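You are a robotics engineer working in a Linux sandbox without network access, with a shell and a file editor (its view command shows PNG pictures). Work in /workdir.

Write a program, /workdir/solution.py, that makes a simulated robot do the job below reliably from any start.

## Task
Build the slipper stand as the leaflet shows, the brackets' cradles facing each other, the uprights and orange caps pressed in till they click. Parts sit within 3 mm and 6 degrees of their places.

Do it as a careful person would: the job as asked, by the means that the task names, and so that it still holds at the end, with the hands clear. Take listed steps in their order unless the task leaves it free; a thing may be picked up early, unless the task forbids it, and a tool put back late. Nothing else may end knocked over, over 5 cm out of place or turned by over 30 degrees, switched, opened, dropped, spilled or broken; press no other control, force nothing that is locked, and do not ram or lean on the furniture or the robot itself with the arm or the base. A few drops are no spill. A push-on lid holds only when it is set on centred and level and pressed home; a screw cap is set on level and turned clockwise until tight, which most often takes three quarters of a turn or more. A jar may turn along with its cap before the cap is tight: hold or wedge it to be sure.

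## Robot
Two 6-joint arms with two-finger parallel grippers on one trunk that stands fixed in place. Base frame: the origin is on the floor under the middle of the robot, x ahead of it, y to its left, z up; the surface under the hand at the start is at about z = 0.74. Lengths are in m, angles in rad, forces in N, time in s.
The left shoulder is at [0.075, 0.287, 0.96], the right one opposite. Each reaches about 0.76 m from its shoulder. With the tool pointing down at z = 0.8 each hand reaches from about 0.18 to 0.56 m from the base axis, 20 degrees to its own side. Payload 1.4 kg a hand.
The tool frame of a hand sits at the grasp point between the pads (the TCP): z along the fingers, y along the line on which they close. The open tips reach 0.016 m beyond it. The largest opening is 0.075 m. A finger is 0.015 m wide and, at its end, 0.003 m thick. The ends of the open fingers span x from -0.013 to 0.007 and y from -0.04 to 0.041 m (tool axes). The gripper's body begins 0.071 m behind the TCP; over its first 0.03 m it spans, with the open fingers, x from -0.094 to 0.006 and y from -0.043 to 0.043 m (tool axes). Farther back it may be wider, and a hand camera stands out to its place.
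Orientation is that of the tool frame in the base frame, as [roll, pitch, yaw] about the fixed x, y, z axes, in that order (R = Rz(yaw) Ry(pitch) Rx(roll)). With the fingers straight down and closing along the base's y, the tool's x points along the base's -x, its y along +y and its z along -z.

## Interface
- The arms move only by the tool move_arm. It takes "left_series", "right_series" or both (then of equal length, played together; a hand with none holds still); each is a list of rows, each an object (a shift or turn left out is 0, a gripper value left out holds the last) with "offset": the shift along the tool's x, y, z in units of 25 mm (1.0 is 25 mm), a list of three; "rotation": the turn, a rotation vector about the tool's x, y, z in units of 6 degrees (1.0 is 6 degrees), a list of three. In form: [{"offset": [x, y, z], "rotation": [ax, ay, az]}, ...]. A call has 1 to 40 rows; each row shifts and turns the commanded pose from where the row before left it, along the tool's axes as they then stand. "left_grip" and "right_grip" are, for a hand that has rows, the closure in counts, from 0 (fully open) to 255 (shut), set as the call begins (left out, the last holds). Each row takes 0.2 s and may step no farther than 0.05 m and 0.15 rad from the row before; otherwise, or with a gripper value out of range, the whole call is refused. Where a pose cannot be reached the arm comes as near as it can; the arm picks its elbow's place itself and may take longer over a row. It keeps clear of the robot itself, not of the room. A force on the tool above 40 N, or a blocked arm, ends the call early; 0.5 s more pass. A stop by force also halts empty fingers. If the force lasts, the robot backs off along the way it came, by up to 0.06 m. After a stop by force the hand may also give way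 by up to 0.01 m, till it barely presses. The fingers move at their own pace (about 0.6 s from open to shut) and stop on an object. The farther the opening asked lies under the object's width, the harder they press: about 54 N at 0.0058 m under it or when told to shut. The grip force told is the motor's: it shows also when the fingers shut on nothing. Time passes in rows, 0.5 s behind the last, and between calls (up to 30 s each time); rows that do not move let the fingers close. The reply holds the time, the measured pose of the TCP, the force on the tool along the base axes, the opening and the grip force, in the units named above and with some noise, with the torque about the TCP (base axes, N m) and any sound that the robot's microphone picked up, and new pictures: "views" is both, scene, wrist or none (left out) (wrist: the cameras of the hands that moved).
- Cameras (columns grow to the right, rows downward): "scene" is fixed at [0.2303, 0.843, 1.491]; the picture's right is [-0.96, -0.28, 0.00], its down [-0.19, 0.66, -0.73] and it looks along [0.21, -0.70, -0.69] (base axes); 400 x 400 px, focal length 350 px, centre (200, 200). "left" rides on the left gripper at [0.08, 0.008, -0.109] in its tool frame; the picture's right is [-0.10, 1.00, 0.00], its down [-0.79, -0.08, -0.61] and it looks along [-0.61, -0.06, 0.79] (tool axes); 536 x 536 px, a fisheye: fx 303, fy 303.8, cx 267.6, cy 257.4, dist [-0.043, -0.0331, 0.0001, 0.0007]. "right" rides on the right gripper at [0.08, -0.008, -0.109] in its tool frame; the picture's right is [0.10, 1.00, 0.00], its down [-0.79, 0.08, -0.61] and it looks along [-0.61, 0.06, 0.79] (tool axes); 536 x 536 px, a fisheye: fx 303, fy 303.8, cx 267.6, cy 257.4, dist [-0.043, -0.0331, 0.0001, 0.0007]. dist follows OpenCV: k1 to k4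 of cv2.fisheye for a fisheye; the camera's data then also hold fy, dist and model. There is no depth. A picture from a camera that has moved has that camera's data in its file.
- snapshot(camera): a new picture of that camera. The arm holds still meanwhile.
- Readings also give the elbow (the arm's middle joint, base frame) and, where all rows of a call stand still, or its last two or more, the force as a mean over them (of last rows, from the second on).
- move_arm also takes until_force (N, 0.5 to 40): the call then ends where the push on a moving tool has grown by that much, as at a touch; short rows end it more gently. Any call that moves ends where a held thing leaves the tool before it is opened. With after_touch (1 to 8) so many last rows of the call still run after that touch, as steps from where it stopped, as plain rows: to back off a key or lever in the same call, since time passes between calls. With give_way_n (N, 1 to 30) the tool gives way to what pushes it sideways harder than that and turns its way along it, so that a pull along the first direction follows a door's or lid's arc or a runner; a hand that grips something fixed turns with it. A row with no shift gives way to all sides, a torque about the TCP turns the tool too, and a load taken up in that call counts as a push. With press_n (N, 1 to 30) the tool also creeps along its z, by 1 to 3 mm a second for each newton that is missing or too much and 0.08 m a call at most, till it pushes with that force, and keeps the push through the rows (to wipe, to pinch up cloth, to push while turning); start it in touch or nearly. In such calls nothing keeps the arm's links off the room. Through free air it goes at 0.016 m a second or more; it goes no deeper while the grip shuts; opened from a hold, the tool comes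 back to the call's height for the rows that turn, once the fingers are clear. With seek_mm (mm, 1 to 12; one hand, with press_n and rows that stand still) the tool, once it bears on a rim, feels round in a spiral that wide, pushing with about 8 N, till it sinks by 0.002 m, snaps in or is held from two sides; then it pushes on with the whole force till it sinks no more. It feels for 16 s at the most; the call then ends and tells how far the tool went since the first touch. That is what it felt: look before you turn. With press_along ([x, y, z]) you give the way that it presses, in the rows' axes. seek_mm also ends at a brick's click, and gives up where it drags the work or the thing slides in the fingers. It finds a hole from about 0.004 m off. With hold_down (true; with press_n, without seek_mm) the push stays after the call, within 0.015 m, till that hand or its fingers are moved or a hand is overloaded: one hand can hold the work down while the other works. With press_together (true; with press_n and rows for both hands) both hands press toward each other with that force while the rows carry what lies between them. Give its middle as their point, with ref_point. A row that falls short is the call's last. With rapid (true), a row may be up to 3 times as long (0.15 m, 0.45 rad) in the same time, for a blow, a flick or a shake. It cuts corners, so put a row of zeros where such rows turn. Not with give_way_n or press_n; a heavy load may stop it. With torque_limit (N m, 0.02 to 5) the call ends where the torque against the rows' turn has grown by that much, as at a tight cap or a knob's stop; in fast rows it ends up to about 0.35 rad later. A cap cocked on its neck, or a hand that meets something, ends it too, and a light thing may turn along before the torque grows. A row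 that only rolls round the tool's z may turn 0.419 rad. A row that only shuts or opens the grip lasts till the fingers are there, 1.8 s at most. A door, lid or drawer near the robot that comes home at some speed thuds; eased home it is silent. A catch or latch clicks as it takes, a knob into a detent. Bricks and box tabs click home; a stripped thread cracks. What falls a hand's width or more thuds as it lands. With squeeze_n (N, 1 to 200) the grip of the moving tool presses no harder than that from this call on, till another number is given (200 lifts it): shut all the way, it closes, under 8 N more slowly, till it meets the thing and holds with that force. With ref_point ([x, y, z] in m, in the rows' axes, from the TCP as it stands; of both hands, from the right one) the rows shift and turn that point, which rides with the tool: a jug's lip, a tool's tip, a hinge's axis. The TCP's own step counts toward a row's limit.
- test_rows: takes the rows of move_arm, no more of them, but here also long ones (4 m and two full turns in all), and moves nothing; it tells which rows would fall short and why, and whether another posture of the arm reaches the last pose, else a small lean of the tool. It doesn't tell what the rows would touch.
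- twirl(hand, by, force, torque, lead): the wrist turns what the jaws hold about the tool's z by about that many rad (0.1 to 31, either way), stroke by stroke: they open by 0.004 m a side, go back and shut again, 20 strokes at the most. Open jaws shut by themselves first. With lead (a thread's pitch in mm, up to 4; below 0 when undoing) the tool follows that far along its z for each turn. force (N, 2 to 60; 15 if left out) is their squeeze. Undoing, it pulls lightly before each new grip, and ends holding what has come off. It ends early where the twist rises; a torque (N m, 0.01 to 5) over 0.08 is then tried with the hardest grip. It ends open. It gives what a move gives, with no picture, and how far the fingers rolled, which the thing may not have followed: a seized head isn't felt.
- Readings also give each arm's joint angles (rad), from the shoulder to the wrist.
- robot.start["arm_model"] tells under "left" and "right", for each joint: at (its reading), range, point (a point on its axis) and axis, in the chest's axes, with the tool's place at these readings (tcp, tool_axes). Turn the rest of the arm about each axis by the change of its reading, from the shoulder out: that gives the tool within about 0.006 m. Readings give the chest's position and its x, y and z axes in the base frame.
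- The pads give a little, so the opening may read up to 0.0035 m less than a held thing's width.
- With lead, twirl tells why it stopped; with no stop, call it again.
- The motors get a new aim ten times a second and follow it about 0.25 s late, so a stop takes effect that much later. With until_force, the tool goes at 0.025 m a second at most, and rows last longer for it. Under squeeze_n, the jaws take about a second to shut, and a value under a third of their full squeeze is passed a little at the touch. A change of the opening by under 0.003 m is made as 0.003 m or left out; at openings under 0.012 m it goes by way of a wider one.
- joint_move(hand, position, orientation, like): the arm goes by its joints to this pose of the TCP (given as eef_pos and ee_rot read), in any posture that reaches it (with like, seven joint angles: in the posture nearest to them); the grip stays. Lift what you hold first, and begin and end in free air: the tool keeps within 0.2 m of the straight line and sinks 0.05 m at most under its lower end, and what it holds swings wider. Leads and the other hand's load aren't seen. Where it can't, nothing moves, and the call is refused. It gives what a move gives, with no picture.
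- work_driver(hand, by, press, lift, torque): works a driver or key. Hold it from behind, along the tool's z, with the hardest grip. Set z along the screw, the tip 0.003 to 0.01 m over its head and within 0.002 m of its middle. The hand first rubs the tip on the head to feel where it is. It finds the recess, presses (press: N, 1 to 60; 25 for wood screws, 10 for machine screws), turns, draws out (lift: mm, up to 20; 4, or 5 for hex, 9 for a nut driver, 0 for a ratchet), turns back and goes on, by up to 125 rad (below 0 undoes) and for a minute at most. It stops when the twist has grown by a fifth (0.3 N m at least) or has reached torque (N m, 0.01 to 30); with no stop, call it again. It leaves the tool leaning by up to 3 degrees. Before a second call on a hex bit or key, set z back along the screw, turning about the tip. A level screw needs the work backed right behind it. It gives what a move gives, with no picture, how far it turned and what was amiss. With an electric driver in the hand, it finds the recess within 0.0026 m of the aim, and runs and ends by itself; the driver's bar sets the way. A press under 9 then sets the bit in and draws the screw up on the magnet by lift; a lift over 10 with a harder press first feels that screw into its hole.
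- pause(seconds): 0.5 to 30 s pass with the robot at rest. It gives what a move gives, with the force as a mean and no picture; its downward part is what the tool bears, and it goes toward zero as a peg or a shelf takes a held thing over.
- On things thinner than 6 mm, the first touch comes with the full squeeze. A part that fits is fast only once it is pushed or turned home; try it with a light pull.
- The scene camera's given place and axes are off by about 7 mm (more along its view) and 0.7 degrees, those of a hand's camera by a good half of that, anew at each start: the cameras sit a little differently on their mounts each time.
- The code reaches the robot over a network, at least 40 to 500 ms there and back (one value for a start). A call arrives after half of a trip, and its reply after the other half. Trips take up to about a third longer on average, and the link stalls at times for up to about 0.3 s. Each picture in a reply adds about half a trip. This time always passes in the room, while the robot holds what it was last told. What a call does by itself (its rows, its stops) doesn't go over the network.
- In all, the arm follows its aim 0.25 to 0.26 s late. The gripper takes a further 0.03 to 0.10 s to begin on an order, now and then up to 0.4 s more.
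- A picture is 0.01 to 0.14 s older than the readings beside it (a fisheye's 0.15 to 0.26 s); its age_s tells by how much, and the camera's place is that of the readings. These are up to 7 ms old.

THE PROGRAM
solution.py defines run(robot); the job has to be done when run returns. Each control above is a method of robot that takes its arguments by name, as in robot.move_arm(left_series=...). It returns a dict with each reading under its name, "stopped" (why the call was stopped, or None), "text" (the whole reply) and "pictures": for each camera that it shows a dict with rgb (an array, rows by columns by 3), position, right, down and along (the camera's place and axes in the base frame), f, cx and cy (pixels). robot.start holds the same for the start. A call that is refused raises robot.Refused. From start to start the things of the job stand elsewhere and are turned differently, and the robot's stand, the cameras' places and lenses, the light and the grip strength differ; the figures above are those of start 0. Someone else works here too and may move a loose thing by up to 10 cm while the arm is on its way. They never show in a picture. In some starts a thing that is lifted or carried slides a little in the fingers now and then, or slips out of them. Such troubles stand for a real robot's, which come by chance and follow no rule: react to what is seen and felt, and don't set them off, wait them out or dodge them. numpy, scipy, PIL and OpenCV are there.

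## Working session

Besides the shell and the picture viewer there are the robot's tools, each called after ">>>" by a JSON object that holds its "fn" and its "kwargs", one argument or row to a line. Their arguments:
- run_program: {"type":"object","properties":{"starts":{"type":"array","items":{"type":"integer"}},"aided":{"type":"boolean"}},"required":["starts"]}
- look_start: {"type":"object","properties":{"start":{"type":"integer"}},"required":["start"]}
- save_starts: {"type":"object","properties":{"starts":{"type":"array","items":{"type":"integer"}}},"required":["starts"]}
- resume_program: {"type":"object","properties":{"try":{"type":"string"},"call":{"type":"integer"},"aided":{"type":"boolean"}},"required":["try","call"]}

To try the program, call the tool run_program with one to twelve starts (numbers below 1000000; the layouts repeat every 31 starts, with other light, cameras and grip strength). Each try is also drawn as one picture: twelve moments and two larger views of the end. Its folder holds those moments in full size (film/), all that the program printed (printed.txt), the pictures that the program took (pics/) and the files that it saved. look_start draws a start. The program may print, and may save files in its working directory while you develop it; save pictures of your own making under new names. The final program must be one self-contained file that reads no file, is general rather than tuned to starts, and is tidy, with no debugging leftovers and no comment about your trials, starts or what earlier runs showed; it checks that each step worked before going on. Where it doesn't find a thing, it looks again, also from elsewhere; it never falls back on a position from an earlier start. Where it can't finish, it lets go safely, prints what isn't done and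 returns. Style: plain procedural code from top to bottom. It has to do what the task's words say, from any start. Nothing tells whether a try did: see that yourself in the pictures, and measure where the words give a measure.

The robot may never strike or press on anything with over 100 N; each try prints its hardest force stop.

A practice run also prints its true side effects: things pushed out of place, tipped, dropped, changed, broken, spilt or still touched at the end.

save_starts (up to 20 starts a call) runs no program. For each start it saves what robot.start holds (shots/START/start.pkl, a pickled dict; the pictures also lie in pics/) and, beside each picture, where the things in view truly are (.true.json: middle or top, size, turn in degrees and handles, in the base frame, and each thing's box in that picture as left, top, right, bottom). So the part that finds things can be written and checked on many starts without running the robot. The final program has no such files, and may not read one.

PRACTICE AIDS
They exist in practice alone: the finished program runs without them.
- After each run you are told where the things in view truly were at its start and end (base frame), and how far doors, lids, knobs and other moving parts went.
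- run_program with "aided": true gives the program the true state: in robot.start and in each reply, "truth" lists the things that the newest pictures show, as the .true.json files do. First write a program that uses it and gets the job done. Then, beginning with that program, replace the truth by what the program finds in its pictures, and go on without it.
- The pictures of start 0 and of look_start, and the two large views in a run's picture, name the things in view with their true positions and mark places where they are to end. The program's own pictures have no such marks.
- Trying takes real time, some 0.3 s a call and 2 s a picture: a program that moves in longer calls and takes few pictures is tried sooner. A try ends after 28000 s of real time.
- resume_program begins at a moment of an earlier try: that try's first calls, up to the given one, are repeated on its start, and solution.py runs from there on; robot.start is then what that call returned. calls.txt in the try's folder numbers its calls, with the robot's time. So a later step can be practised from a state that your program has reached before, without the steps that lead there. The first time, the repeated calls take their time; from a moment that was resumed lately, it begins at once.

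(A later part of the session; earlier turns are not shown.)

View /workdir/v/a.png

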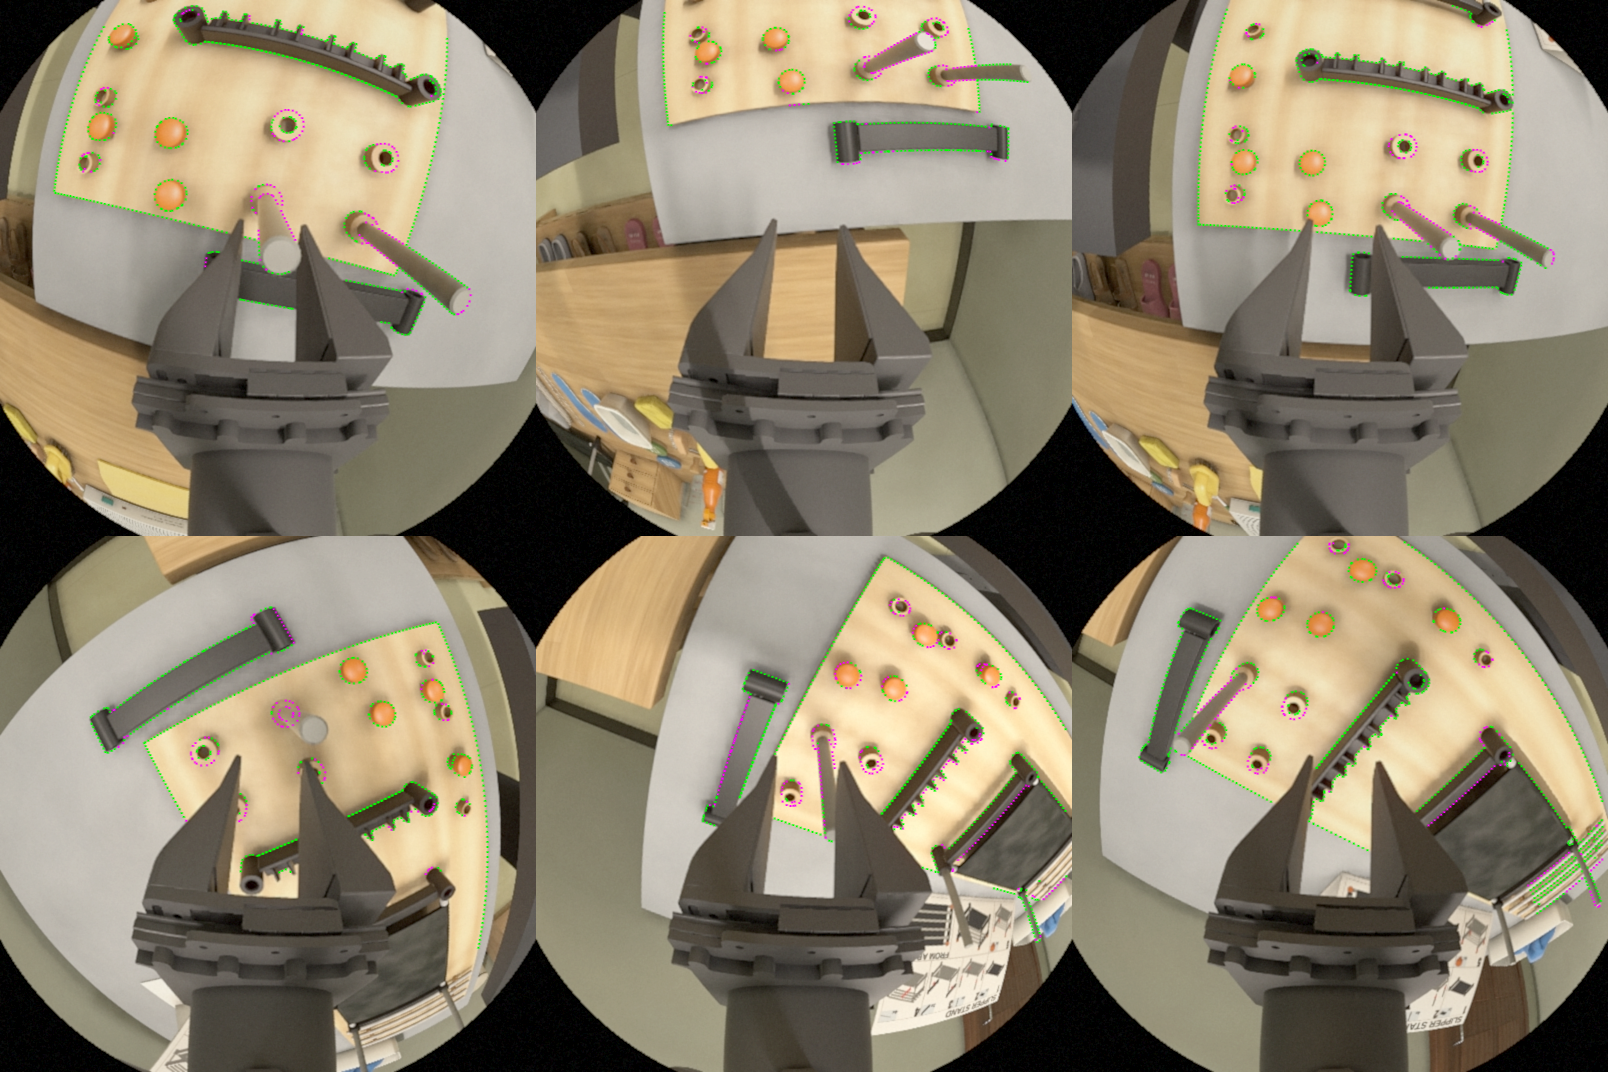

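```bash
cd /workdir && cat src/1_base.py src/2_shapes.py src/3_sight.py
```

```text
"""Builds the slipper stand in the leaflet's order: uprights, brackets, rods, caps.

Places are given in the frame of the work board: the origin is the middle of its top, x points away
from the robot and z up. Poses are 4 x 4 matrices. Each hand fits the outlines of the known shapes to
its pictures, which tells it where it truly is and where the parts are.
"""
import cv2
import numpy as np
from numpy.linalg import inv, norm
from scipy.linalg import block_diag
from scipy.spatial import ConvexHull
from scipy.spatial.transform import Rotation

DEG = np.pi / 180
X, Y, Z = np.eye(3)
ARMS = {}
PARTS = []
RANDOM = np.random.default_rng(0)


# ---------------------------------------------------------------- poses

def pose(place=(0, 0, 0), turn=(0, 0, 0)):
    """Poses from places and rotation vectors."""
    place, turn = np.broadcast_arrays(np.asarray(place, float), np.asarray(turn, float))
    T = np.zeros(place.shape[:-1] + (4, 4))
    T[..., :3, :3] = Rotation.from_rotvec(turn.reshape(-1, 3).copy()).as_matrix().reshape(place.shape + (3,))
    T[..., :3, 3] = place
    T[..., 3, 3] = 1
    return T


def spin(axis, angle):
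    return pose(turn=np.multiply.outer(angle, axis))


def twist(six):
    return pose(six[..., :3], six[..., 3:])


def untwist(T):
    turn = Rotation.from_matrix(T[..., :3, :3].reshape(-1, 3, 3)).as_rotvec()
    return np.concatenate([T[..., :3, 3], turn.reshape(T.shape[:-2] + (3,))], -1)


def carry(T, points):
    return np.asarray(points) @ np.swapaxes(T[..., :3, :3], -1, -2) + T[..., None, :3, 3]


def unit(v):
    return v / (norm(v, axis=-1, keepdims=True) + 1e-12)


def first(row):
    return row[0]


def grid(*ranges):
    return np.stack(np.meshgrid(*ranges, indexing='ij'), -1).reshape(-1, len(ranges))


# ---------------------------------------------------------------- shapes

UNKNOWN, DARK, WOOD, TABLE, METAL, ORANGE, PEG, HAND, CLOTH, HOLE = range(10)
BLACK = (DARK, HAND, CLOTH)
STAND_X, HALF_DEPTH, HALF_WIDTH = 0.03, 0.095, 0.15
SOCKET_TOP, CLOTH_TOP, TABLE_TOP = 0.0465, 0.0363, -0.012
CRADLES = np.array([0.063, 0.021, -0.021, -0.063])
HOLDERS = grid([0.035, 0.115], [-0.345, -0.405])
CUPS = grid([-0.125], [-0.225, -0.285, -0.345, -0.405])
FORKS = 0.221 + 0.055 * np.arange(4)


def solid(corners, stuff, outlined=True):
    """A convex body: its corners, its face planes and its edges with the two faces that meet there."""
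    corners = np.asarray(corners, float)
    hull = ConvexHull(corners)
    planes, face = np.unique(np.round(hull.equations, 6) + 0.0, axis=0, return_inverse=True)
    face = face.ravel()
    edges = [(tri[k - 1], tri[k - 2], face[i], face[beside[k]])
             for i, (tri, beside) in enumerate(zip(hull.simplices, hull.neighbors))
             for k in range(3) if face[i] < face[beside[k]]]
    middle = (corners.min(0) + corners.max(0)) / 2
    return dict(corners=corners, planes=planes, edges=np.array(edges), middle=middle,
                radius=norm(corners - middle, axis=1).max(), stuff=stuff, outlined=outlined)


def box(xs, ys, zs, stuff, outlined=True):
    return solid(grid(xs, ys, zs), stuff, outlined)


def lathe(profile, stuff, at=np.eye(4), sides=16):
    """A body of revolution about z, from (radius, z) pairs."""
    angle = np.arange(sides) * 2 * np.pi / sides
    ring = np.c_[np.cos(angle), np.sin(angle), 0 * angle] * (1 + (np.pi / sides) ** 2 / 6)
    return solid(carry(at, np.vstack([r * ring + z * Z for r, z in profile])), stuff)


def cylinder(radius, z0, z1, stuff, at=np.eye(4)):
    return lathe([(radius, z0), (radius, z1)], stuff, at)


def hollow(radius, bore, z0, z1, stuff, x, y):
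    """An upright sleeve with the mouth of its bore on top."""
    at = pose((x, y, 0))
    return [cylinder(radius, z0, z1, stuff, at), cylinder(bore, z1 - 0.002, z1 + 0.00002, HOLE, at)]


def board_shape():
    """The table, and the board with the parts' holders."""
    shape = [box((-0.1695, 0.1695), (-0.44, 0.44), (TABLE_TOP, 0), WOOD),
             box((-0.21, 0.25), (-0.58, 0.54), (-0.04, TABLE_TOP), TABLE, False)]
    for x, y in HOLDERS:
        shape += hollow(0.0116, 0.0062, 0, 0.0195, PEG, x, y)
    for x, y in CUPS:
        shape += hollow(0.0086, 0.0057, 0, 0.011, PEG, x, y)
    return shape + [box((x - 0.004, x + 0.004), (y + d - 0.002, y + d + 0.002), (0, 0.018), PEG, False)
                    for x, y, d in grid((-0.1, 0.1), FORKS, (-0.0085, 0.0085))]


def bottom_shape():
    """The origin lies in the middle, on the board."""
    shape = [box((-HALF_DEPTH, HALF_DEPTH), (-0.12, 0.12), (0.034, CLOTH_TOP), CLOTH, False)]
    for side in (-1, 1):
        along, y = pose((side * HALF_DEPTH, 0, 0.0325), X * np.pi / 2), side * HALF_WIDTH
        shape += [cylinder(0.0059, -0.139, 0.139, METAL, along), cylinder(0.007, -0.12, 0.12, CLOTH, along),
                  box((-0.085, 0.085), (y - 0.0076, y + 0.0076), (0.022, 0.039), DARK)]
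        for end in (-1, 1):
            shape += hollow(0.0117, 0.0071, 0, SOCKET_TOP, DARK, end * HALF_DEPTH, y)
    return shape


def bracket_shape():
    """Long along x, the cradles open toward -y, the origin in the middle of the underside."""
    shape = [box((-0.085, 0.085), (0.0045, 0.0088), (0.004, 0.031), DARK),
             box((-0.084, 0.084), (-0.0126, 0.0088), (0.004, 0.0157), DARK)]
    shape += [box((x + side * 0.0067, x + side * 0.0104), (-0.0128, 0.0088), (0.0157, 0.031), DARK)
              for x, side in grid(CRADLES, (-1, 1))]
    for end in (-1, 1):
        shape += hollow(0.0117, 0.007, 0, 0.0405, DARK, end * HALF_DEPTH, 0)
    return shape


# A finger's cross-sections: z, x from and to, inner and outer face.
FINGER = np.array([(0.0143, -0.0057, 0.0065, 0, 0.0027), (-0.012, -0.0285, 0.0064, 0.0007, 0.0075),
                   (-0.0507, -0.059, 0.0072, 0.0029, 0.0227), (-0.064, -0.067, 0.0072, 0.0029, 0.0229)])


def finger_shape(side):
    rings = [[(x1, side * inner, z), (x1, side * outer, z), (x0, side * inner, z), (x0, side * min(outer, 0.006), z)]
             for z, x0, x1, inner, outer in FINGER]
    return [solid(rings[0] + rings[1], HAND), solid(rings[1] + rings[2] + rings[3], HAND)]


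BOARD = board_shape()
FINGERS = {side: finger_shape(side) for side in (-1, 1)}
PALM = [box((-0.094, 0.012), (-0.062, 0.062), (-0.3, -0.06), HAND, False)]
SHAPES = {'bottom': bottom_shape(),
          'tube': [cylinder(0.0065, -0.052, 0.075, METAL), cylinder(0.0056, -0.075, -0.051, METAL)],
          'rod': [cylinder(0.0059, -0.153, 0.153, METAL)],
          'bracket': bracket_shape(),
          'cap': [lathe([(0.0117, -0.0047), (0.0117, 0.0057), (0.008, 0.008)], ORANGE, sides=20),
                  cylinder(0.005, -0.0155, -0.004, ORANGE)]}
# The point of a part that goes into its seat first, how deep it goes, and the ways in which the part can rest.
TIPS = {'tube': -0.075 * Z, 'bracket': 0 * Z, 'rod': -0.153 * Z, 'cap': -0.0155 * Z}
ENDS = {'tube': np.outer((-0.075, 0.02), Z), 'bracket': np.outer((-HALF_DEPTH, HALF_DEPTH), X),
        'rod': np.outer((-0.153, 0.153), Z), 'cap': np.outer((-0.0155, 0.008), Z)}
HALF_LENGTHS = {'tube': 0.075, 'bracket': 0.107, 'rod': 0.153, 'cap': 0.008}
DEPTHS = {'tube': 0.0205, 'bracket': 0.0202, 'rod': 0.0153, 'cap': 0.0108}
BRACKET_Z = SOCKET_TOP - DEPTHS['tube'] + 0.15 - DEPTHS['bracket']
RESTS = {kind: [pose(height * Z, axis * angle * DEG) for height, angle in rests] for kind, axis, rests in (
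    ('tube', Y, [(0.0065, 90), (0.075, 0)]), ('rod', Y, [(0.006, 90)]),
    ('bracket', X, [(0, 0), (0.0117, -90), (0.0126, 90), (0.0405, 180)]),
    ('cap', Y, [(0.0155, 0), (0.0117, 90), (0.008, 180), (0.0126, 55)]))}


# ---------------------------------------------------------------- sight

def new_view(picture):
    axes = np.c_[picture['right'], picture['down'], picture['along']]
    return dict(rgb=picture['rgb'].astype(np.float32), dist=picture.get('dist'),
                focal=np.array([picture['f'], picture.get('fy', picture['f'])]),
                centre=np.array([picture['cx'], picture['cy']]), hand=[],
                camera=pose(picture['position'], Rotation.from_matrix(axes).as_rotvec()))


def bulge(view, angle):
    return 1 + np.polyval(np.r_[view['dist'][::-1], 0], np.minimum(angle, 1.25) ** 2)


def project(view, points):
    """Pixels of points in the camera's frame."""
    if view['dist'] is None:
        return view['centre'] + view['focal'] * points[..., :2] / np.maximum(points[..., 2:], 1e-3)
    off = norm(points[..., :2], axis=-1, keepdims=True) + 1e-12
    angle = np.arctan2(off, points[..., 2:])
    return view['centre'] + view['focal'] * points[..., :2] * angle * bulge(view, angle) / off


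def rays(view, pixels):
    flat = (pixels - view['centre']) / view['focal']
    angle = seen = norm(flat, axis=-1, keepdims=True)
    for _ in range(6):
        angle = seen / bulge(view, angle)
    return np.concatenate([np.sin(angle) * unit(flat), np.cos(angle)], -1)


def in_picture(view, pixels, margin=5):
    inside = ((pixels > margin) & (pixels < np.array(view['rgb'].shape[1::-1]) - 1 - margin)).all(-1)
    return inside & (norm(pixels - view['centre'], axis=-1) < 0.955 * view['focal'][0] - margin)


def sample(image, pixels):
    flat = pixels.reshape(-1, 2).astype(np.float32)
    padded = np.vstack([flat, np.zeros((4096 - len(flat) % 4096, 2), np.float32)]).reshape(-1, 4096, 2)
    values = cv2.remap(image, padded, None, cv2.INTER_LINEAR, borderMode=cv2.BORDER_REPLICATE)
    return values.reshape((-1,) + image.shape[2:])[:len(flat)].reshape(pixels.shape[:-1] + image.shape[2:])


def cast(bodies, eye, ways):
    """How far rays from the eye get, and the stuff and the number of the body that they meet."""
    depth, stuff, which = np.full(len(ways), 9.0), np.zeros(len(ways), int), np.full(len(ways), -1)
    for k, (shape, T) in enumerate(bodies):
        origin, local = (eye - T[:3, 3]) @ T[:3, :3], ways @ T[:3, :3]
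        for s in shape:
            to = s['middle'] - origin
            gap = to @ to - s['radius'] ** 2
            near = np.flatnonzero(local @ to > (np.sqrt(gap) if gap > 0 else -9))
            height = s['planes'][:, :3] @ origin + s['planes'][:, 3]
            front = height > 0
            if len(near) and front.any():
                closing = -local[near] @ s['planes'][:, :3].T
                enter = (height[front] / np.maximum(closing[:, front], 1e-9)).max(1)
                leave = (height[~front] / np.minimum(closing[:, ~front], -1e-9)).min(1, initial=9)
                hit = (enter < leave) & (enter < depth[near])
                depth[near[hit]], stuff[near[hit]], which[near[hit]] = enter[hit], s['stuff'], k
    return depth, stuff, which


def outline(shape, T, eye, spacing):
    """Rows of place, outward direction and stuff, spaced by an angle along the outlines as the eye sees them."""
    origin, rows = (eye - T[:3, 3]) @ T[:3, :3], [np.zeros((0, 7))]
    for s in shape:
        front = s['planes'][:, :3] @ origin + s['planes'][:, 3] > 0
        edges = s['edges'][front[s['edges'][:, 2]] != front[s['edges'][:, 3]]]
        if not s['outlined'] or not len(edges):
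            continue
        a, b = s['corners'][edges[:, 0]] - origin, s['corners'][edges[:, 1]] - origin
        span = np.r_[0, np.cumsum(norm(unit(a) - unit(b), axis=1))]
        along = np.interp(np.arange(spacing / 2, span[-1], spacing), span, np.arange(len(span)))
        e, share = along.astype(int), along[:, None] % 1
        share = share * norm(a[e], axis=1)[:, None] / (
            share * norm(a[e], axis=1)[:, None] + (1 - share) * norm(b[e], axis=1)[:, None])
        out = unit(np.cross(a, b))
        out *= np.sign(out @ (origin - s['middle']))[:, None]
        rows.append(np.c_[carry(T, origin + a[e] + share * (b - a)[e]), out[e] @ T[:3, :3].T,
                          np.full(len(e), s['stuff'])])
    return np.vstack(rows)


def expected_edges(view, bodies, use):
    """The visible outline points of the bodies numbered in use at which the stuff changes."""
    eye, to_camera = view['camera'][:3, 3], inv(view['camera'])
    rows = [outline(*bodies[k], eye, 4 / view['focal'][0]) for k in use]
    rows = np.c_[np.vstack(rows), np.repeat(use, [len(r) for r in rows])]
    rows = rows[in_picture(view, project(view, carry(to_camera, rows[:, :3])))]
    way = unit(rows[:, :3] - eye)
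    probes = [unit(way + step / view['focal'][0] * rows[:, 3:6]) for step in (0.5, 3, -0.5, -2)]
    depth, stuff, which = (a.reshape(4, -1) for a in cast(bodies, eye, np.vstack(probes)))
    far = norm(rows[:, :3] - eye, axis=1)
    keep = ((depth[0] > far - 0.003) & (depth[2] > far - 0.012) & (which[2] == rows[:, 7]) & (stuff[2] == rows[:, 6])
            & (stuff[0] == stuff[1]) & (stuff[2] == stuff[3]) & (stuff[0] != stuff[2])
            & ~(np.isin(stuff[0], BLACK + (HOLE,)) & np.isin(stuff[2], BLACK)) & ((stuff[0] != HAND) | (stuff[2] == ORANGE)))
    points, out, way = rows[keep, :3], rows[keep, 3:6], way[keep]
    pixels = project(view, carry(to_camera, points))
    along, across = (project(view, carry(to_camera, points + 1e-5 * d)) - pixels for d in (np.cross(way, out), out))
    normal = unit(along[:, ::-1] * (1, -1))
    gain = (across * normal).sum(1)[:, None] / 1e-5
    return dict(points=points, pixels=pixels, normal=normal * np.sign(gain), slope=out * np.abs(gain),
                body=which[2, keep], inner=stuff[2, keep], outer=stuff[0, keep])


def tones(rgb):
    """Log brightness, warmth (wood) and redness (the caps)."""
    total = rgb.sum(-1) + 40
    return np.log(total), (rgb[..., 0] - rgb[..., 2]) / total, (rgb[..., 0] - rgb[..., 1]) / total


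def find_edges(view, edges, reach):
    """For each expected point the outward offset in pixels of an edge of the right kind, its weight, and
    how much brighter its outside is."""
    steps = np.arange(-reach - 3, reach + 3.01, 0.5)
    lines = edges['pixels'][:, None] + steps[:, None] * edges['normal'][:, None]
    beside = edges['normal'][:, None, ::-1] * (1, -1)
    colour = sum(sample(view['rgb'], lines + k * beside) for k in (-1, 0, 1)) / 3
    sides = edges['inner'][:, None], edges['outer'][:, None]
    orange, hole, dark, wood, metal = ([np.isin(s, kinds) for s in sides]
                                       for kinds in (ORANGE, HOLE, BLACK, (WOOD, PEG), METAL))
    total = colour.sum(2, keepdims=True) + 40
    signal = np.where((metal[0] & wood[1])[..., None], colour / total * total.mean(1, keepdims=True) * 2, colour)
    rise = norm(signal[:, 4:] + signal[:, 3:-1] - signal[:, 1:-3] - signal[:, :-4], axis=2)[:, 3:-3] / 3
    inside, outside, steps = tones(colour[:, :-10]), tones(colour[:, 10:]), steps[5:-5]
    light, warm, red = (b - a for a, b in zip(inside, outside))
    kind = np.select(orange + hole + dark + [wood[0] & wood[1]] + wood,
                     [-red / 0.08, red / 0.08, light / 0.4, -light / 0.4, light / 0.6, -light / 0.6,
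                      1.5 * np.abs(light), -warm / 0.06, warm / 0.06], np.abs(light) / 0.4)
    weight = np.clip(kind, 0, 1) * np.minimum(1, rise / (0.01 * np.exp(np.maximum(inside[0], outside[0])) + 2))
    peak = np.zeros(rise.shape, bool)
    peak[:, 1:-1] = (rise[:, 1:-1] >= rise[:, :-2]) & (rise[:, 1:-1] > rise[:, 2:])
    strongest = (rise * (weight > 0.3)).max(1, keepdims=True) + 1e-6
    score = weight * peak * np.sqrt(np.minimum(rise / strongest, 1)) * np.exp(-0.5 * (steps / reach) ** 2)
    row, k = np.arange(len(score)), np.clip(score.argmax(1), 1, len(steps) - 2)
    curve = np.minimum(rise[row, k - 1] - 2 * rise[row, k] + rise[row, k + 1], -1e-6)
    offset = steps[k] + 0.25 * np.clip((rise[row, k - 1] - rise[row, k + 1]) / curve, -1, 1)
    return offset, weight[row, k] * (score[row, k] > 0.25), np.tanh(light[row, k])


def shifted(pivot, six):
    return pivot @ twist(six) @ inv(pivot)


def fit(views, bodies, use, groups, reaches):
    """Moves groups of bodies till the outlines of the bodies in use lie on the pictures' edges.

    A group is its members' numbers, a pivot and the covariance of a twist about that; later groups ride on
    earlier ones. Bright areas may look larger than they are, and bare metal thicker or thinner. Returns the
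    twists, the first one's new covariance, and for each body how many outline points were expected and found."""
    size = 6 * len(groups)
    shift = np.zeros(size + len(groups) + 1)
    prior = block_diag(*[inv(doubt) for _, _, doubt in groups], np.eye(len(groups)) / 0.0003 ** 2, 4)
    for reach in reaches:
        moved, twists, rows = list(bodies), shift[:size].reshape(-1, 6), []
        for (members, pivot, _), six in list(zip(groups, twists))[::-1]:
            moved = [(s, shifted(pivot, six) @ T if k in members else T) for k, (s, T) in enumerate(moved)]
        for view in views:
            edges = expected_edges(view, moved + view['hand'], use)
            rows.append((edges['points'], edges['slope'], edges['body'], edges['inner'], *find_edges(view, edges, reach)))
        points, slopes, body, stuff, offset, weight, glare = (np.concatenate(column) for column in zip(*rows))
        columns, swells = [], []
        for (members, pivot, _), six in zip(groups, twists):
            slope = slopes @ pivot[:3, :3] * np.isin(body, members)[:, None]
            columns += [slope, np.cross(carry(inv(pivot), points) - six[:3], slope)]
            swells.append(norm(slope, axis=1) * (stuff == METAL))
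        J = np.column_stack(columns + swells + [glare])
        wanted = offset + J[:, :size] @ shift[:size]
        for width in reach / np.array([1, 2, 3, 4, 4]):
            w = 0.25 * weight / (1 + ((wanted - J @ shift) / max(width, 0.7)) ** 2) ** 2
            information = J.T @ (w[:, None] * J) + prior
            shift = np.linalg.solve(information, J.T @ (w * wanted))
    found = (np.abs(wanted - J @ shift) < 1) & (weight > 0)
    return (shift[:size].reshape(-1, 6), inv(information)[:6, :6],
            np.bincount(body, minlength=len(bodies)), np.bincount(body, found, len(bodies)))


def spread(*sigmas):
    """A covariance from three or one sigmas for the place in mm, and three or one for the turn in degrees."""
    return np.diag(np.r_[np.broadcast_to(sigmas[0], 3) / 1000, np.broadcast_to(sigmas[1], 3) * DEG] ** 2)


def likeness(view, hidden):
    """Pictures of how dark and how wooden each pixel looks, weighted by, and with, a third that is 0 where hidden."""
    light, warm, _ = tones(view['rgb'])
    level = np.exp(light - np.percentile(light[~hidden], 80))
    dark, wood = np.clip((0.55 - level) / 0.25, 0, 1), np.clip(warm / 0.1, 0, 1) * np.clip((level - 0.3) / 0.25, 0, 1)
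    return (np.dstack([dark, wood, np.ones_like(dark)]) * ~hidden[..., None]).astype(np.float32)


def agreement(image, pixels, stuff):
    """For each set of pixels, the correlation of a likeness picture with the stuff expected there."""
    values = sample(image, pixels)
    weight = values[..., 2:] * ((pixels > 0) & (pixels < image.shape[0] - 1)).all(-1, keepdims=True)
    total = weight.sum(1, keepdims=True) + 1e-6
    seen = values[..., :2] / np.maximum(values[..., 2:], 1e-3)
    wanted = np.c_[np.isin(stuff, (DARK, CLOTH)), np.isin(stuff, (WOOD, PEG, ORANGE))]
    a, b = (v - (v * weight).sum(1, keepdims=True) / total for v in (seen, wanted))
    return ((a * b * weight).sum(1) / np.sqrt((a * a * weight).sum(1) * (b * b * weight).sum(1) + 25)).mean(1)
```

```bash
cd /workdir && cat src/4_arm.py src/5_look.py
```

```text
# ---------------------------------------------------------------- arms

JOINTS = [0, 1, 3, 4, 5, 6]
AXES = np.array([Z, Y, Y, Y, X, Z])
UPRIGHT = np.array([0, 0, 0, 0, 0, np.pi / 2, 0])
FRICTION = np.array([9, 26, 19, 23, 18, 13]) / 1000
PLAY = np.array([3.1, 0.5, 0, 0.3, 1.3, 0.7]) / 1000
JERK = np.array([1.5, 2, 2.7, 3, 1.8, 1.8]) / 1000
SUBSETS = grid(*[(0, 1)] * 6)
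STIFFNESS = np.array([80, 80, 80, 10, 10, 10])
BACKLASH = np.array([2, 3, 3, 4, 4, 4]) / 1000
FIRST_DOUBT = np.diag(np.r_[0.018, 0.018, 0.008, 0.01, 0.01, 0.025, 0.015, 0.012, 0.012, 0.045, 0.025, 0.04,
                            0.0025, 0.0025, 0.005, [0.006] * 3, BACKLASH] ** 2)
FULL_OPENING = 0.075


def read_pose(reply, hand):
    return pose(reply[hand + '_eef_pos'], Rotation.from_euler('xyz', reply[hand + '_ee_rot']).as_rotvec())


def new_arm(robot, hand):
    """An arm's state. Its joint angles count from the posture in which it points straight up.

    errors holds how the truth differs from the readings: the base's pose, the joints' zeros, the
    camera's mount and the joints' backlash of the moment."""
    start, model = robot.start, robot.start['arm_model'][hand]
    chest = np.eye(4)
    chest[:3] = np.c_[np.transpose(start['chest axes']), start['chest position']]
    T, points, signs = chest, [], []
    for j, axis in zip(JOINTS, AXES):
        point, way = np.array(model['point'][j]), unit(np.array(model['axis'][j]))
        points.append(carry(T, [point])[0])
        signs.append(np.sign(T[:3, :3] @ way @ axis))
        T = T @ pose(point) @ spin(way, UPRIGHT[j] - model['at'][j]) @ pose(-point)
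    points[0][2] = points[1][2]
    points[4] = points[5] = np.array([points[3][0], points[3][1], points[4][2]])
    links = np.diff(np.vstack([[0, 0, 0], *points, carry(T, [model['tcp']])]), axis=0)
    links[1:, 1] = 0
    tool = read_pose(start, hand)
    arm = dict(robot=robot, hand=hand, links=links, signs=signs, board=np.eye(4), command=tool, held=None, parked=False,
               limits=np.sort((np.array(model['range']) - UPRIGHT[:, None])[JOINTS] * np.c_[signs], axis=1),
               mount=inv(tool) @ new_view(start['pictures'][hand])['camera'], errors=np.zeros(24),
               doubt=FIRST_DOUBT, located=False, lag=np.array([-FRICTION, FRICTION]), sense=np.zeros(6), grip=0,
               mount_checks=0, heard='')
    arm['q'] = arm['aim'] = joints(arm, tool)
    take_reply(arm, start)
    return arm


def frames(arm, q):
    """The frames of the six joints and the tool as the readings have them, in the base frame."""
    out = [np.eye(4)]
    for j, axis in enumerate(AXES):
        out.append(out[-1] @ pose(arm['links'][j], q[..., j, None] * axis))
    return out[1:] + [out[-1] @ pose(arm['links'][6])]


def joints(arm, T):
    """The inverse of frames."""
    links = arm['links']
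    wrist = T[..., :3, 3] - T[..., :3, :3] @ links[6] - links[0]
    swing = np.arctan2(wrist[..., 1], wrist[..., 0])
    R = spin(Z, -swing) @ T
    pitch = np.arctan2(R[..., 0, 2], R[..., 2, 2]) % (2 * np.pi)
    out = norm(wrist[..., :2], axis=-1) - links[1, 0] - links[4, 2] * np.sin(pitch)
    up = wrist[..., 2] - links[4, 2] * np.cos(pitch)
    a, b = norm(links[2]), norm(links[3])
    bend = np.arccos(np.clip((out ** 2 + up ** 2 - a * a - b * b) / (2 * a * b), -1, 1))
    shoulder = np.arctan2(out, up) - np.arctan2(b * np.sin(bend), a + b * np.cos(bend))
    elbow = bend - np.arctan2(links[3, 0], links[3, 2])
    return np.stack([swing, shoulder, elbow, pitch - shoulder - elbow, -np.arcsin(np.clip(R[..., 1, 2], -1, 1)),
                     np.arctan2(R[..., 1, 0], R[..., 1, 1])], -1)


def base_of(arm, errors=None):
    """The base frame's true pose on the board."""
    return twist((arm['errors'] if errors is None else errors)[..., :6]) @ inv(arm['board'])


def true_frames(arm, q, errors=None):
    errors = arm['errors'] if errors is None else errors
    return [base_of(arm, errors) @ T for T in frames(arm, q + errors[..., 6:12] + errors[..., 18:])]


def tool_of(arm, q=None):
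    return true_frames(arm, arm['q'] if q is None else q)[6]


def joints_for(arm, T):
    """The readings at which the tool truly has this pose."""
    return joints(arm, inv(base_of(arm)) @ T) - arm['errors'][6:12] - arm['errors'][18:]


def camera_of(arm, q, errors=None):
    errors = arm['errors'] if errors is None else errors
    return true_frames(arm, q, errors)[6] @ arm['mount'] @ twist(errors[..., 12:18])


def jacobian(arm, q, point):
    F = np.array(true_frames(arm, q)[:6])
    axes = np.einsum('jab,jb->ja', F[:, :3, :3], AXES)
    return np.c_[np.cross(axes, point - F[:, :3, 3]), axes].T


def learn(arm, measure, shift, before, after):
    """Takes a measured twist of a pose that depends on the arm's errors into these errors."""
    now = measure(arm['errors'])
    J = untwist(inv(now) @ measure(arm['errors'] + 1e-5 * np.eye(24))).T / 1e-5
    gain = arm['doubt'] @ J.T @ inv(before)
    for _ in range(3):
        arm['errors'] = arm['errors'] + gain @ untwist(inv(measure(arm['errors'])) @ now @ twist(shift))
    arm['doubt'] = arm['doubt'] - gain @ (before - after) @ gain.T


def doubt_of(arm, measure, doubt):
    J = untwist(inv(measure(arm['errors'])) @ measure(arm['errors'] + 1e-5 * np.eye(24))).T / 1e-5
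    return J @ doubt @ J.T


def heard_in(reply):
    return ' '.join(line for line in reply['text'].splitlines() if 'heard' in line)


def read_joints(arm, reply):
    """The motors' angles that agree best with the pose and the joint angles in the reply."""
    q = joints(arm, read_pose(reply, arm['hand']))
    told = (np.array(reply[arm['hand'] + '_joint angles']) - UPRIGHT)[JOINTS] * arm['signs']
    J = jacobian(arm, q, tool_of(arm, q)[:3, 3]) * np.c_[[3, 3, 3, 1, 1, 1]]
    return q + np.linalg.solve(J.T @ J + np.eye(6), told - q)


def take_reply(arm, reply):
    """Notes the readings. The links trail the motors a little, and what was known of the backlash fades on the way."""
    hand, arm['motors'] = arm['hand'], read_joints(arm, reply)
    lag = (arm['aim'] - arm['motors']) * (not reply['stopped'])
    q = arm['motors'] - PLAY * np.tanh(lag / 0.005) - 0.05 * np.clip(lag, -0.15, 0.15)
    kept = np.r_[np.ones(18), np.full(6, np.exp(-norm(q - arm['q']) / 0.4))]
    arm.update(q=q, errors=arm['errors'] * kept, width=reply[hand + '_grip_width'], stopped=reply['stopped'],
               doubt=arm['doubt'] * np.outer(kept, kept) + np.diag(np.pad(BACKLASH, (18, 0)) ** 2 * (1 - kept ** 2)),
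               force=np.array(reply[hand + '_ft_force']), text=reply['text'], heard=arm['heard'] + heard_in(reply),
               angles=[float(angle) for angle in reply[hand + '_joint angles']])


def resync(arm):
    """Makes the commanded pose a known one again after a call that ended early or fell short."""
    T = frames(arm, arm['motors'])[6]
    arm.update(command=T, aim=arm['motors'])
    try:
        take_reply(arm, arm['robot'].joint_move(hand=arm['hand'], position=T[:3, 3].tolist(), like=arm['angles'],
                                                orientation=Rotation.from_matrix(T[:3, :3]).as_euler('xyz').tolist()))
    except arm['robot'].Refused:
        print('The', arm['hand'], 'arm goes on from its measured pose.')


def send(arm, aims, opening=None):
    """Commands a series of joint angles, one or more rows each, and the fingers' opening."""
    hand, series = arm['hand'], [arm['aim']]
    for aim in aims:
        step = untwist(inv(frames(arm, series[-1])[6]) @ frames(arm, aim)[6])
        count = int(max(norm(step[:3]) / 0.045, norm(step[3:]) / 0.14)) + 1
        series += list(np.linspace(series[-1], aim, count + 1)[1:])
    if opening is not None:
        arm['grip'] = int(round(255 * (1 - np.clip(opening / FULL_OPENING, 0, 1))))
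    for k in range(1, len(series), 40):
        poses = frames(arm, np.array(series[k:k + 40]))[6]
        steps = untwist(inv(np.concatenate([[arm['command']], poses[:-1]])) @ poses)
        rows = [{'offset': (s[:3] / 0.025).tolist(), 'rotation': (s[3:] / (6 * DEG)).tolist()} for s in steps]
        reply = arm['robot'].move_arm(**{hand + '_series': rows, hand + '_grip': arm['grip']})
        arm.update(command=poses[-1], aim=series[k + len(poses) - 1], parked=False)
        take_reply(arm, reply)
        if arm['stopped'] or 'out of reach' in arm['text']:
            resync(arm)
            return False
    return True


def lag_of(arm, sense):
    """How far the command has to lead joints that move in this sense (-1 to 1)."""
    return arm['lag'].mean(0) + sense * (arm['lag'][1] - arm['lag'][0]) / 2


def follow(arm, path, opening=None):
    """Moves through joint angles, leading each joint by its friction, which it learns on the way."""
    aims, last, run = [], arm['q'], np.zeros(6)
    for q in path:
        arm['sense'] = np.clip(arm['sense'] + (q - last) / 0.003, -1, 1)
        run = np.where(run * (q - last) < 0, 0, run) + q - last
        aims.append(q + lag_of(arm, arm['sense']))
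        last = q
    if not send(arm, aims + aims[-1:], opening):
        return False
    lag = arm['aim'] - arm['q']
    if np.abs(lag).max() > 0.13:
        resync(arm)
        return False
    for j in np.flatnonzero((np.abs(run) > 0.02) & (np.abs(lag) < 2 * FRICTION + 0.01)):
        arm['lag'][int(run[j] > 0), j] += 0.5 * (lag[j] - arm['lag'][int(run[j] > 0), j])
    return True


def eased(corners, counts):
    """Rows along a broken line in joint space that start and end gently; counts are the legs' lengths in rows."""
    marks = np.r_[0, np.cumsum(counts) + 1e-6 * np.arange(1, len(counts) + 1)]
    t = np.linspace(0, 1, int(np.ceil(1.3 * marks[-1])) + 2)[1:]
    t = (t - 0.6 * np.sin(2 * np.pi * t) / (2 * np.pi)) * marks[-1]
    return np.array([np.interp(t, marks, column) for column in np.transpose(corners)]).T


def glide(arm, goal, pace=0.012, opening=None):
    """Moves the tool in a straight line, by about pace a row."""
    now = tool_of(arm)
    step = untwist(inv(now) @ goal)
    count = max(norm(step[:3]) / pace, norm(step[3:]) / (4 * pace))
    return follow(arm, joints_for(arm, now @ twist(eased([np.zeros(6), step], [count]))), opening)


def miss_of(arm, goal, point):
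    """How far a point on the tool is from where it would be with the tool at the goal, and the turn that is missing."""
    now = tool_of(arm)
    return np.r_[(carry(goal, [point]) - carry(now, [point]))[0], untwist(goal @ inv(now))[3:]]


def nudge(arm, miss, point, slack):
    """One small correction. Each joint that moves adds a jerk of its own, so only those that pay take part."""
    J = jacobian(arm, arm['q'], carry(tool_of(arm), [point])[0]) / slack[:, None]
    some = J * SUBSETS[:, None]
    steps = np.linalg.solve(np.swapaxes(some, 1, 2) @ some + 40 ** 2 * np.eye(6), (miss / slack @ some)[..., None])[..., 0]
    jerks = (JERK * np.where(steps * arm['sense'] < 0, 1.3, 1) * SUBSETS + 0.15 * np.abs(steps)) * norm(J, axis=0)
    step = steps[(((steps @ J.T - miss / slack) ** 2 + 0.5 * jerks ** 2).sum(1)[1:]).argmin() + 1]
    sense, lag = np.sign(step), arm['aim'] - arm['q']
    lead = np.where(sense * lag > 0.75 * sense * lag_of(arm, sense), lag, 0.85 * lag_of(arm, sense))
    arm['sense'] = np.where(sense == 0, arm['sense'], sense)
    return send(arm, [np.where(sense == 0, arm['aim'], arm['q'] + step + lead)])


def settle(arm, goal, point, slack, tries=6):
    """Corrects the tool's pose by the readings till it is within the slack (place of the point, turn)."""
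    for _ in range(tries):
        miss = miss_of(arm, goal, point)
        if (np.abs(miss) < slack).all():
            return True
        nudge(arm, miss, point, slack)
    return (np.abs(miss_of(arm, goal, point)) < 2 * slack).all()


# ---------------------------------------------------------------- looking

def scene_picture(reply):
    """The scene camera's view, and its likeness picture without the arms."""
    view = new_view(reply['pictures']['scene'])
    hidden = np.zeros(view['rgb'].shape[:2], np.uint8)
    for arm in ARMS.values():
        F = frames(arm, arm['q'])
        line = [F[1][:3, 3], F[2][:3, 3], F[3][:3, 3], F[4][:3, 3], F[6][:3, 3] - 0.03 * F[6][:3, 2]]
        for point in carry(inv(view['camera']), np.vstack([np.linspace(a, b, 8) for a, b in zip(line, line[1:])])):
            if point[2] > 0.1:
                radius = int(0.065 * view['focal'][0] / point[2])
                cv2.circle(hidden, project(view, point).astype(int).tolist(), radius, 1, -1)
    return view, likeness(view, hidden > 0)


def find_board(view, image):
    """The board's pose in the base frame, from the scene camera, and how well it agrees with the picture."""
    best = np.array([0.45, 0.06, 0])
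    for step, counts, blur in ((0.02, (9, 12, 3), 3), (0.005, (4, 4, 4), 1.5)):
        eye = carry(inv(pose((best[0], best[1], 0.752), Z * best[2])), [view['camera'][:3, 3]])[0]
        ways = unit(grid(np.arange(-0.2, 0.22, 0.018), np.arange(-0.48, 0.5, 0.018), [0]) - eye)
        depth, stuff, _ = cast([(BOARD, np.eye(4)), (SHAPES['bottom'], pose(STAND_X * X))], eye, ways)
        tries = best + grid(*(np.arange(-n, n + 1) for n in counts)) * (step, step, 3 * step)
        boards = pose(tries * (1, 1, 0) + 0.752 * Z, tries * Z)
        pixels = project(view, carry(inv(view['camera']) @ boards, eye + np.minimum(depth, 1.5)[:, None] * ways))
        scores = agreement(cv2.GaussianBlur(image, (0, 0), blur), pixels, stuff)
        best = tries[scores.argmax()]
    return boards[scores.argmax()], scores.max()


def new_part(kind, T=None):
    """A part has a pose (None while it is lost) or an arm that holds it. What stands on the bottom rides with it.
    A fresh part has been made sure of; a firm one sits in a holder and serves as a landmark."""
    PARTS.append(dict(kind=kind, number=len(PARTS) + 1, pose=T, arm=None, hold=None, taken=None, rides=kind == 'bottom',
                      done=kind == 'bottom', fresh=T is not None, firm=T is not None, clicked=False, seen=(0, 0),
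                      last=np.array([0, -0.33, 0]), searches=0, presses=0, stops=[]))


def place_of(part):
    return part['pose'] if part['arm'] is None else tool_of(part['arm']) @ part['hold']


def hand_bodies(arm):
    T = tool_of(arm)
    return [(FINGERS[side], T @ pose(Y * side * arm['width'] / 2)) for side in (-1, 1)] + [(PALM, T)]


def known_bodies():
    """The board and the parts by their numbers; lost ones have no shape."""
    return [(BOARD, np.eye(4))] + [([], np.eye(4)) if p['pose'] is None else (SHAPES[p['kind']], place_of(p))
                                   for p in PARTS]


def measure_mount(arm, view):
    """Learns from the outlines of the fingers how the camera sits on the hand."""
    def mount(errors):
        return twist(errors[..., 12:18])

    view['camera'], doubt = camera_of(arm, arm['q']), doubt_of(arm, mount, arm['doubt'])
    reaches = (20, 14, 10, 6, 4, 3) if doubt[2, 2] > 0.002 ** 2 else (6, 4, 3)
    twists, after, _, found = fit([view], hand_bodies(arm), [0, 1], [([0, 1, 2], view['camera'], doubt)], reaches)
    if found.sum() > 60:
        learn(arm, mount, untwist(inv(twist(twists[0]))), doubt, after)
        arm['mount_checks'] += 1


def rough_match(view, bodies, own, doubt):
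    """The twist of the bodies about the camera with which the picture's dark and wooden areas agree best."""
    pixels = grid(np.arange(4, 536, 7.), np.arange(4, 536, 7.))
    ways, camera = rays(view, pixels), view['camera']
    hidden = (cast(own, camera[:3, 3], ways @ camera[:3, :3].T)[1] > 0) | ~in_picture(view, pixels)
    hidden = cv2.dilate(hidden.reshape(76, 76).T.astype(np.uint8), np.ones((3, 3), np.uint8))
    image = likeness(view, cv2.resize(hidden, view['rgb'].shape[1::-1], interpolation=cv2.INTER_NEAREST) > 0)
    best, scatter = np.zeros(6), doubt
    for blur in (6, 4, 2.5, 1.5):
        eye, blurred = camera @ inv(twist(best)), cv2.GaussianBlur(image, (0, 0), blur)
        ways = rays(view, RANDOM.uniform(0, 536, (2500, 2))) @ eye[:3, :3].T
        depth, stuff, _ = cast(bodies, eye[:3, 3], ways)
        points, stuff = carry(inv(camera), eye[:3, 3] + depth[:, None] * ways)[stuff > 0], stuff[stuff > 0]
        for _ in range(3):
            tries = RANDOM.multivariate_normal(best, scatter, 120)
            scores = agreement(blurred, project(view, carry(twist(tries), points)), stuff)
            elite = tries[np.argsort(scores - 0.001 * (tries @ inv(doubt) * tries).sum(1))[-20:]]
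            best, scatter = elite.mean(0), 0.3 * scatter + 1.1 * np.cov(elite.T)
    return best


def leeway(part):
    """The pivot and the covariance of the small moves that a part may have made. A held one may sag."""
    if part['arm'] is not None:
        tool = tool_of(part['arm'])
        lever, down = norm((place_of(part) - tool)[:2, 3]), tool[2, :3] * (1, 0, 1)
        doubt = spread((0.5, 0.8, 0.5), (0.6, 0.25 + 12 * lever + (part['kind'] == 'bracket'), 0.6))
        return tool, doubt + np.pad(np.outer(down, down), (0, 3)) * 0.0015 ** 2
    T = part['pose']
    if part['kind'] == 'bottom':
        return T, spread((0.5, 0.5, 0.01), (0.003, 0.003, 0.15))
    if part['kind'] == 'tube' and T[2, 2] > 0.9:
        return pose(T[:3, 3] - 0.065 * T[:3, 2]), spread(0.6, (0.7, 0.7, 0.01))
    if part['kind'] == 'rod' and (part['rides'] or part['firm']):
        return pose(T[:3, 3]), spread((1, 1, 0.3), (0.1, 0.1, 0.3))
    if part['kind'] == 'bracket' and part['rides']:
        return T, spread((0.7, 0.7, 3), (0.5, 1.5, 0.3))
    return pose(T[:3, 3]), spread(1.5, 1) if part['rides'] else spread((3, 3, 0.5), (0.5, 0.5, 2))


def tried(part, T, pivot, doubt, views, reaches):
    """Fits a part to the views from a pose. Returns a score, the new pose, and the outline points expected and found."""
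    bodies, number = known_bodies(), part['number']
    bodies[number] = SHAPES[part['kind']], T
    twists, _, count, found = fit(views, bodies, [number], [([number], pivot, doubt)], reaches)
    T = shifted(pivot, twists[0]) @ T
    corners = carry(T, np.vstack([s['corners'] for s in SHAPES[part['kind']]]))
    sunk = -clearance(np.pad(corners, ((0, 0), (0, 1)))[None], [(BOARD[:1] + ROOM[:1], np.eye(4))])[0][0]
    return found[number] - (0.55 + 100 * max(sunk - 0.002, 0)) * count[number], T, (count[number], found[number])


def is_missing(part):
    count, found = part['seen']
    return count > 12 and found < 0.5 * count


def locate(arm, view, watched=()):
    """Finds where the camera truly is, and with it the stand, the watched parts and what the hand holds.

    Till the picture agrees well with what is known, it searches ever wider."""
    def camera(errors):
        return camera_of(arm, arm['q'], errors)

    if arm['held'] is not None:
        arm['held']['hold'] = arm['held']['taken']
    view['camera'], view['hand'], bodies = camera(arm['errors']), hand_bodies(arm), known_bodies()
    world = [0] + [p['number'] for p in PARTS if p['arm'] is None]
    known = [0] + [p['number'] for p in PARTS if p['firm']]
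    watched = [p for p in PARTS if p['arm'] is arm or any(p is w for w in watched) and p['pose'] is not None]
    groups = [([p['number'] for p in PARTS if p['rides']], *leeway(PARTS[0]))]
    groups += [([p['number']], *leeway(p)) for p in watched]
    use = sorted(set(known + [p['number'] for p in watched]))
    new, best = not arm['located'], (0,)
    for scale, enough in ((1, 0.9), (3, 0.78), (4, 0.72), (5, 0.7), (10, 0))[2 * new:]:
        widened = arm['doubt'] + (scale - 1) ** 2 / 250 * FIRST_DOUBT * (np.arange(24) < 12)
        doubt, rough = doubt_of(arm, camera, widened), np.zeros(6)
        if scale > 3:
            own = [b for k, b in enumerate(bodies) if k not in world] + view['hand']
            rough = rough_match(view, [bodies[k] for k in world], own, doubt)
        turn = shifted(view['camera'], rough)
        moved = [(s, turn @ T if k in world else T) for k, (s, T) in enumerate(bodies)]
        pivots = [(members, turn @ pivot if members[0] in world else pivot, c * (scale ** 2 if members[0] == 1 else 1))
                  for members, pivot, c in groups]
        twists, after, count, found = fit([view], moved, use, [(world, view['camera'], doubt)] + pivots,
                                          (16, 12, 9, 7, 5, 3, 2.5)[0 if scale in (3, 5) else 3:])
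        share = found[known].sum() / max(count[known].sum(), 80)
        if share > best[0] + 0.01 * scale:
            best = share, widened, twist(twists[0]) @ twist(rough), doubt, after, twists[1:], count, found
        if best[0] > enough:
            break
    view['share'] = best[0]
    if best[0] < (0.68 if new else 0.55):
        return False
    _, arm['doubt'], move, doubt, after, twists, count, found = best
    learn(arm, camera, untwist(inv(move)), doubt, after)
    view['camera'], view['hand'], arm['located'] = camera(arm['errors']), hand_bodies(arm), True
    for (members, pivot, _), six in list(zip(groups, twists))[::-1]:
        for part in (PARTS[k - 1] for k in members):
            part['seen'] = count[part['number']], found[part['number']]
            if found[members].sum() > 0.45 * count[members].sum():
                key, move = ('pose', shifted(pivot, six)) if part['arm'] is None else ('hold', twist(six))
                part[key] = move @ part[key]
    return True


def look(arm, *watched):
    view = new_view(arm['robot'].snapshot(camera=arm['hand'])['pictures'][arm['hand']])
    arm['doubt'] = arm['doubt'] + np.diag(np.pad(BACKLASH, (18, 0)) ** 2 / 4)
    if arm['held'] is None and arm['mount_checks'] < 3 and arm['width'] < 0.04:
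        measure_mount(arm, view)
    view['sure'] = locate(arm, view, watched)
    return view
```

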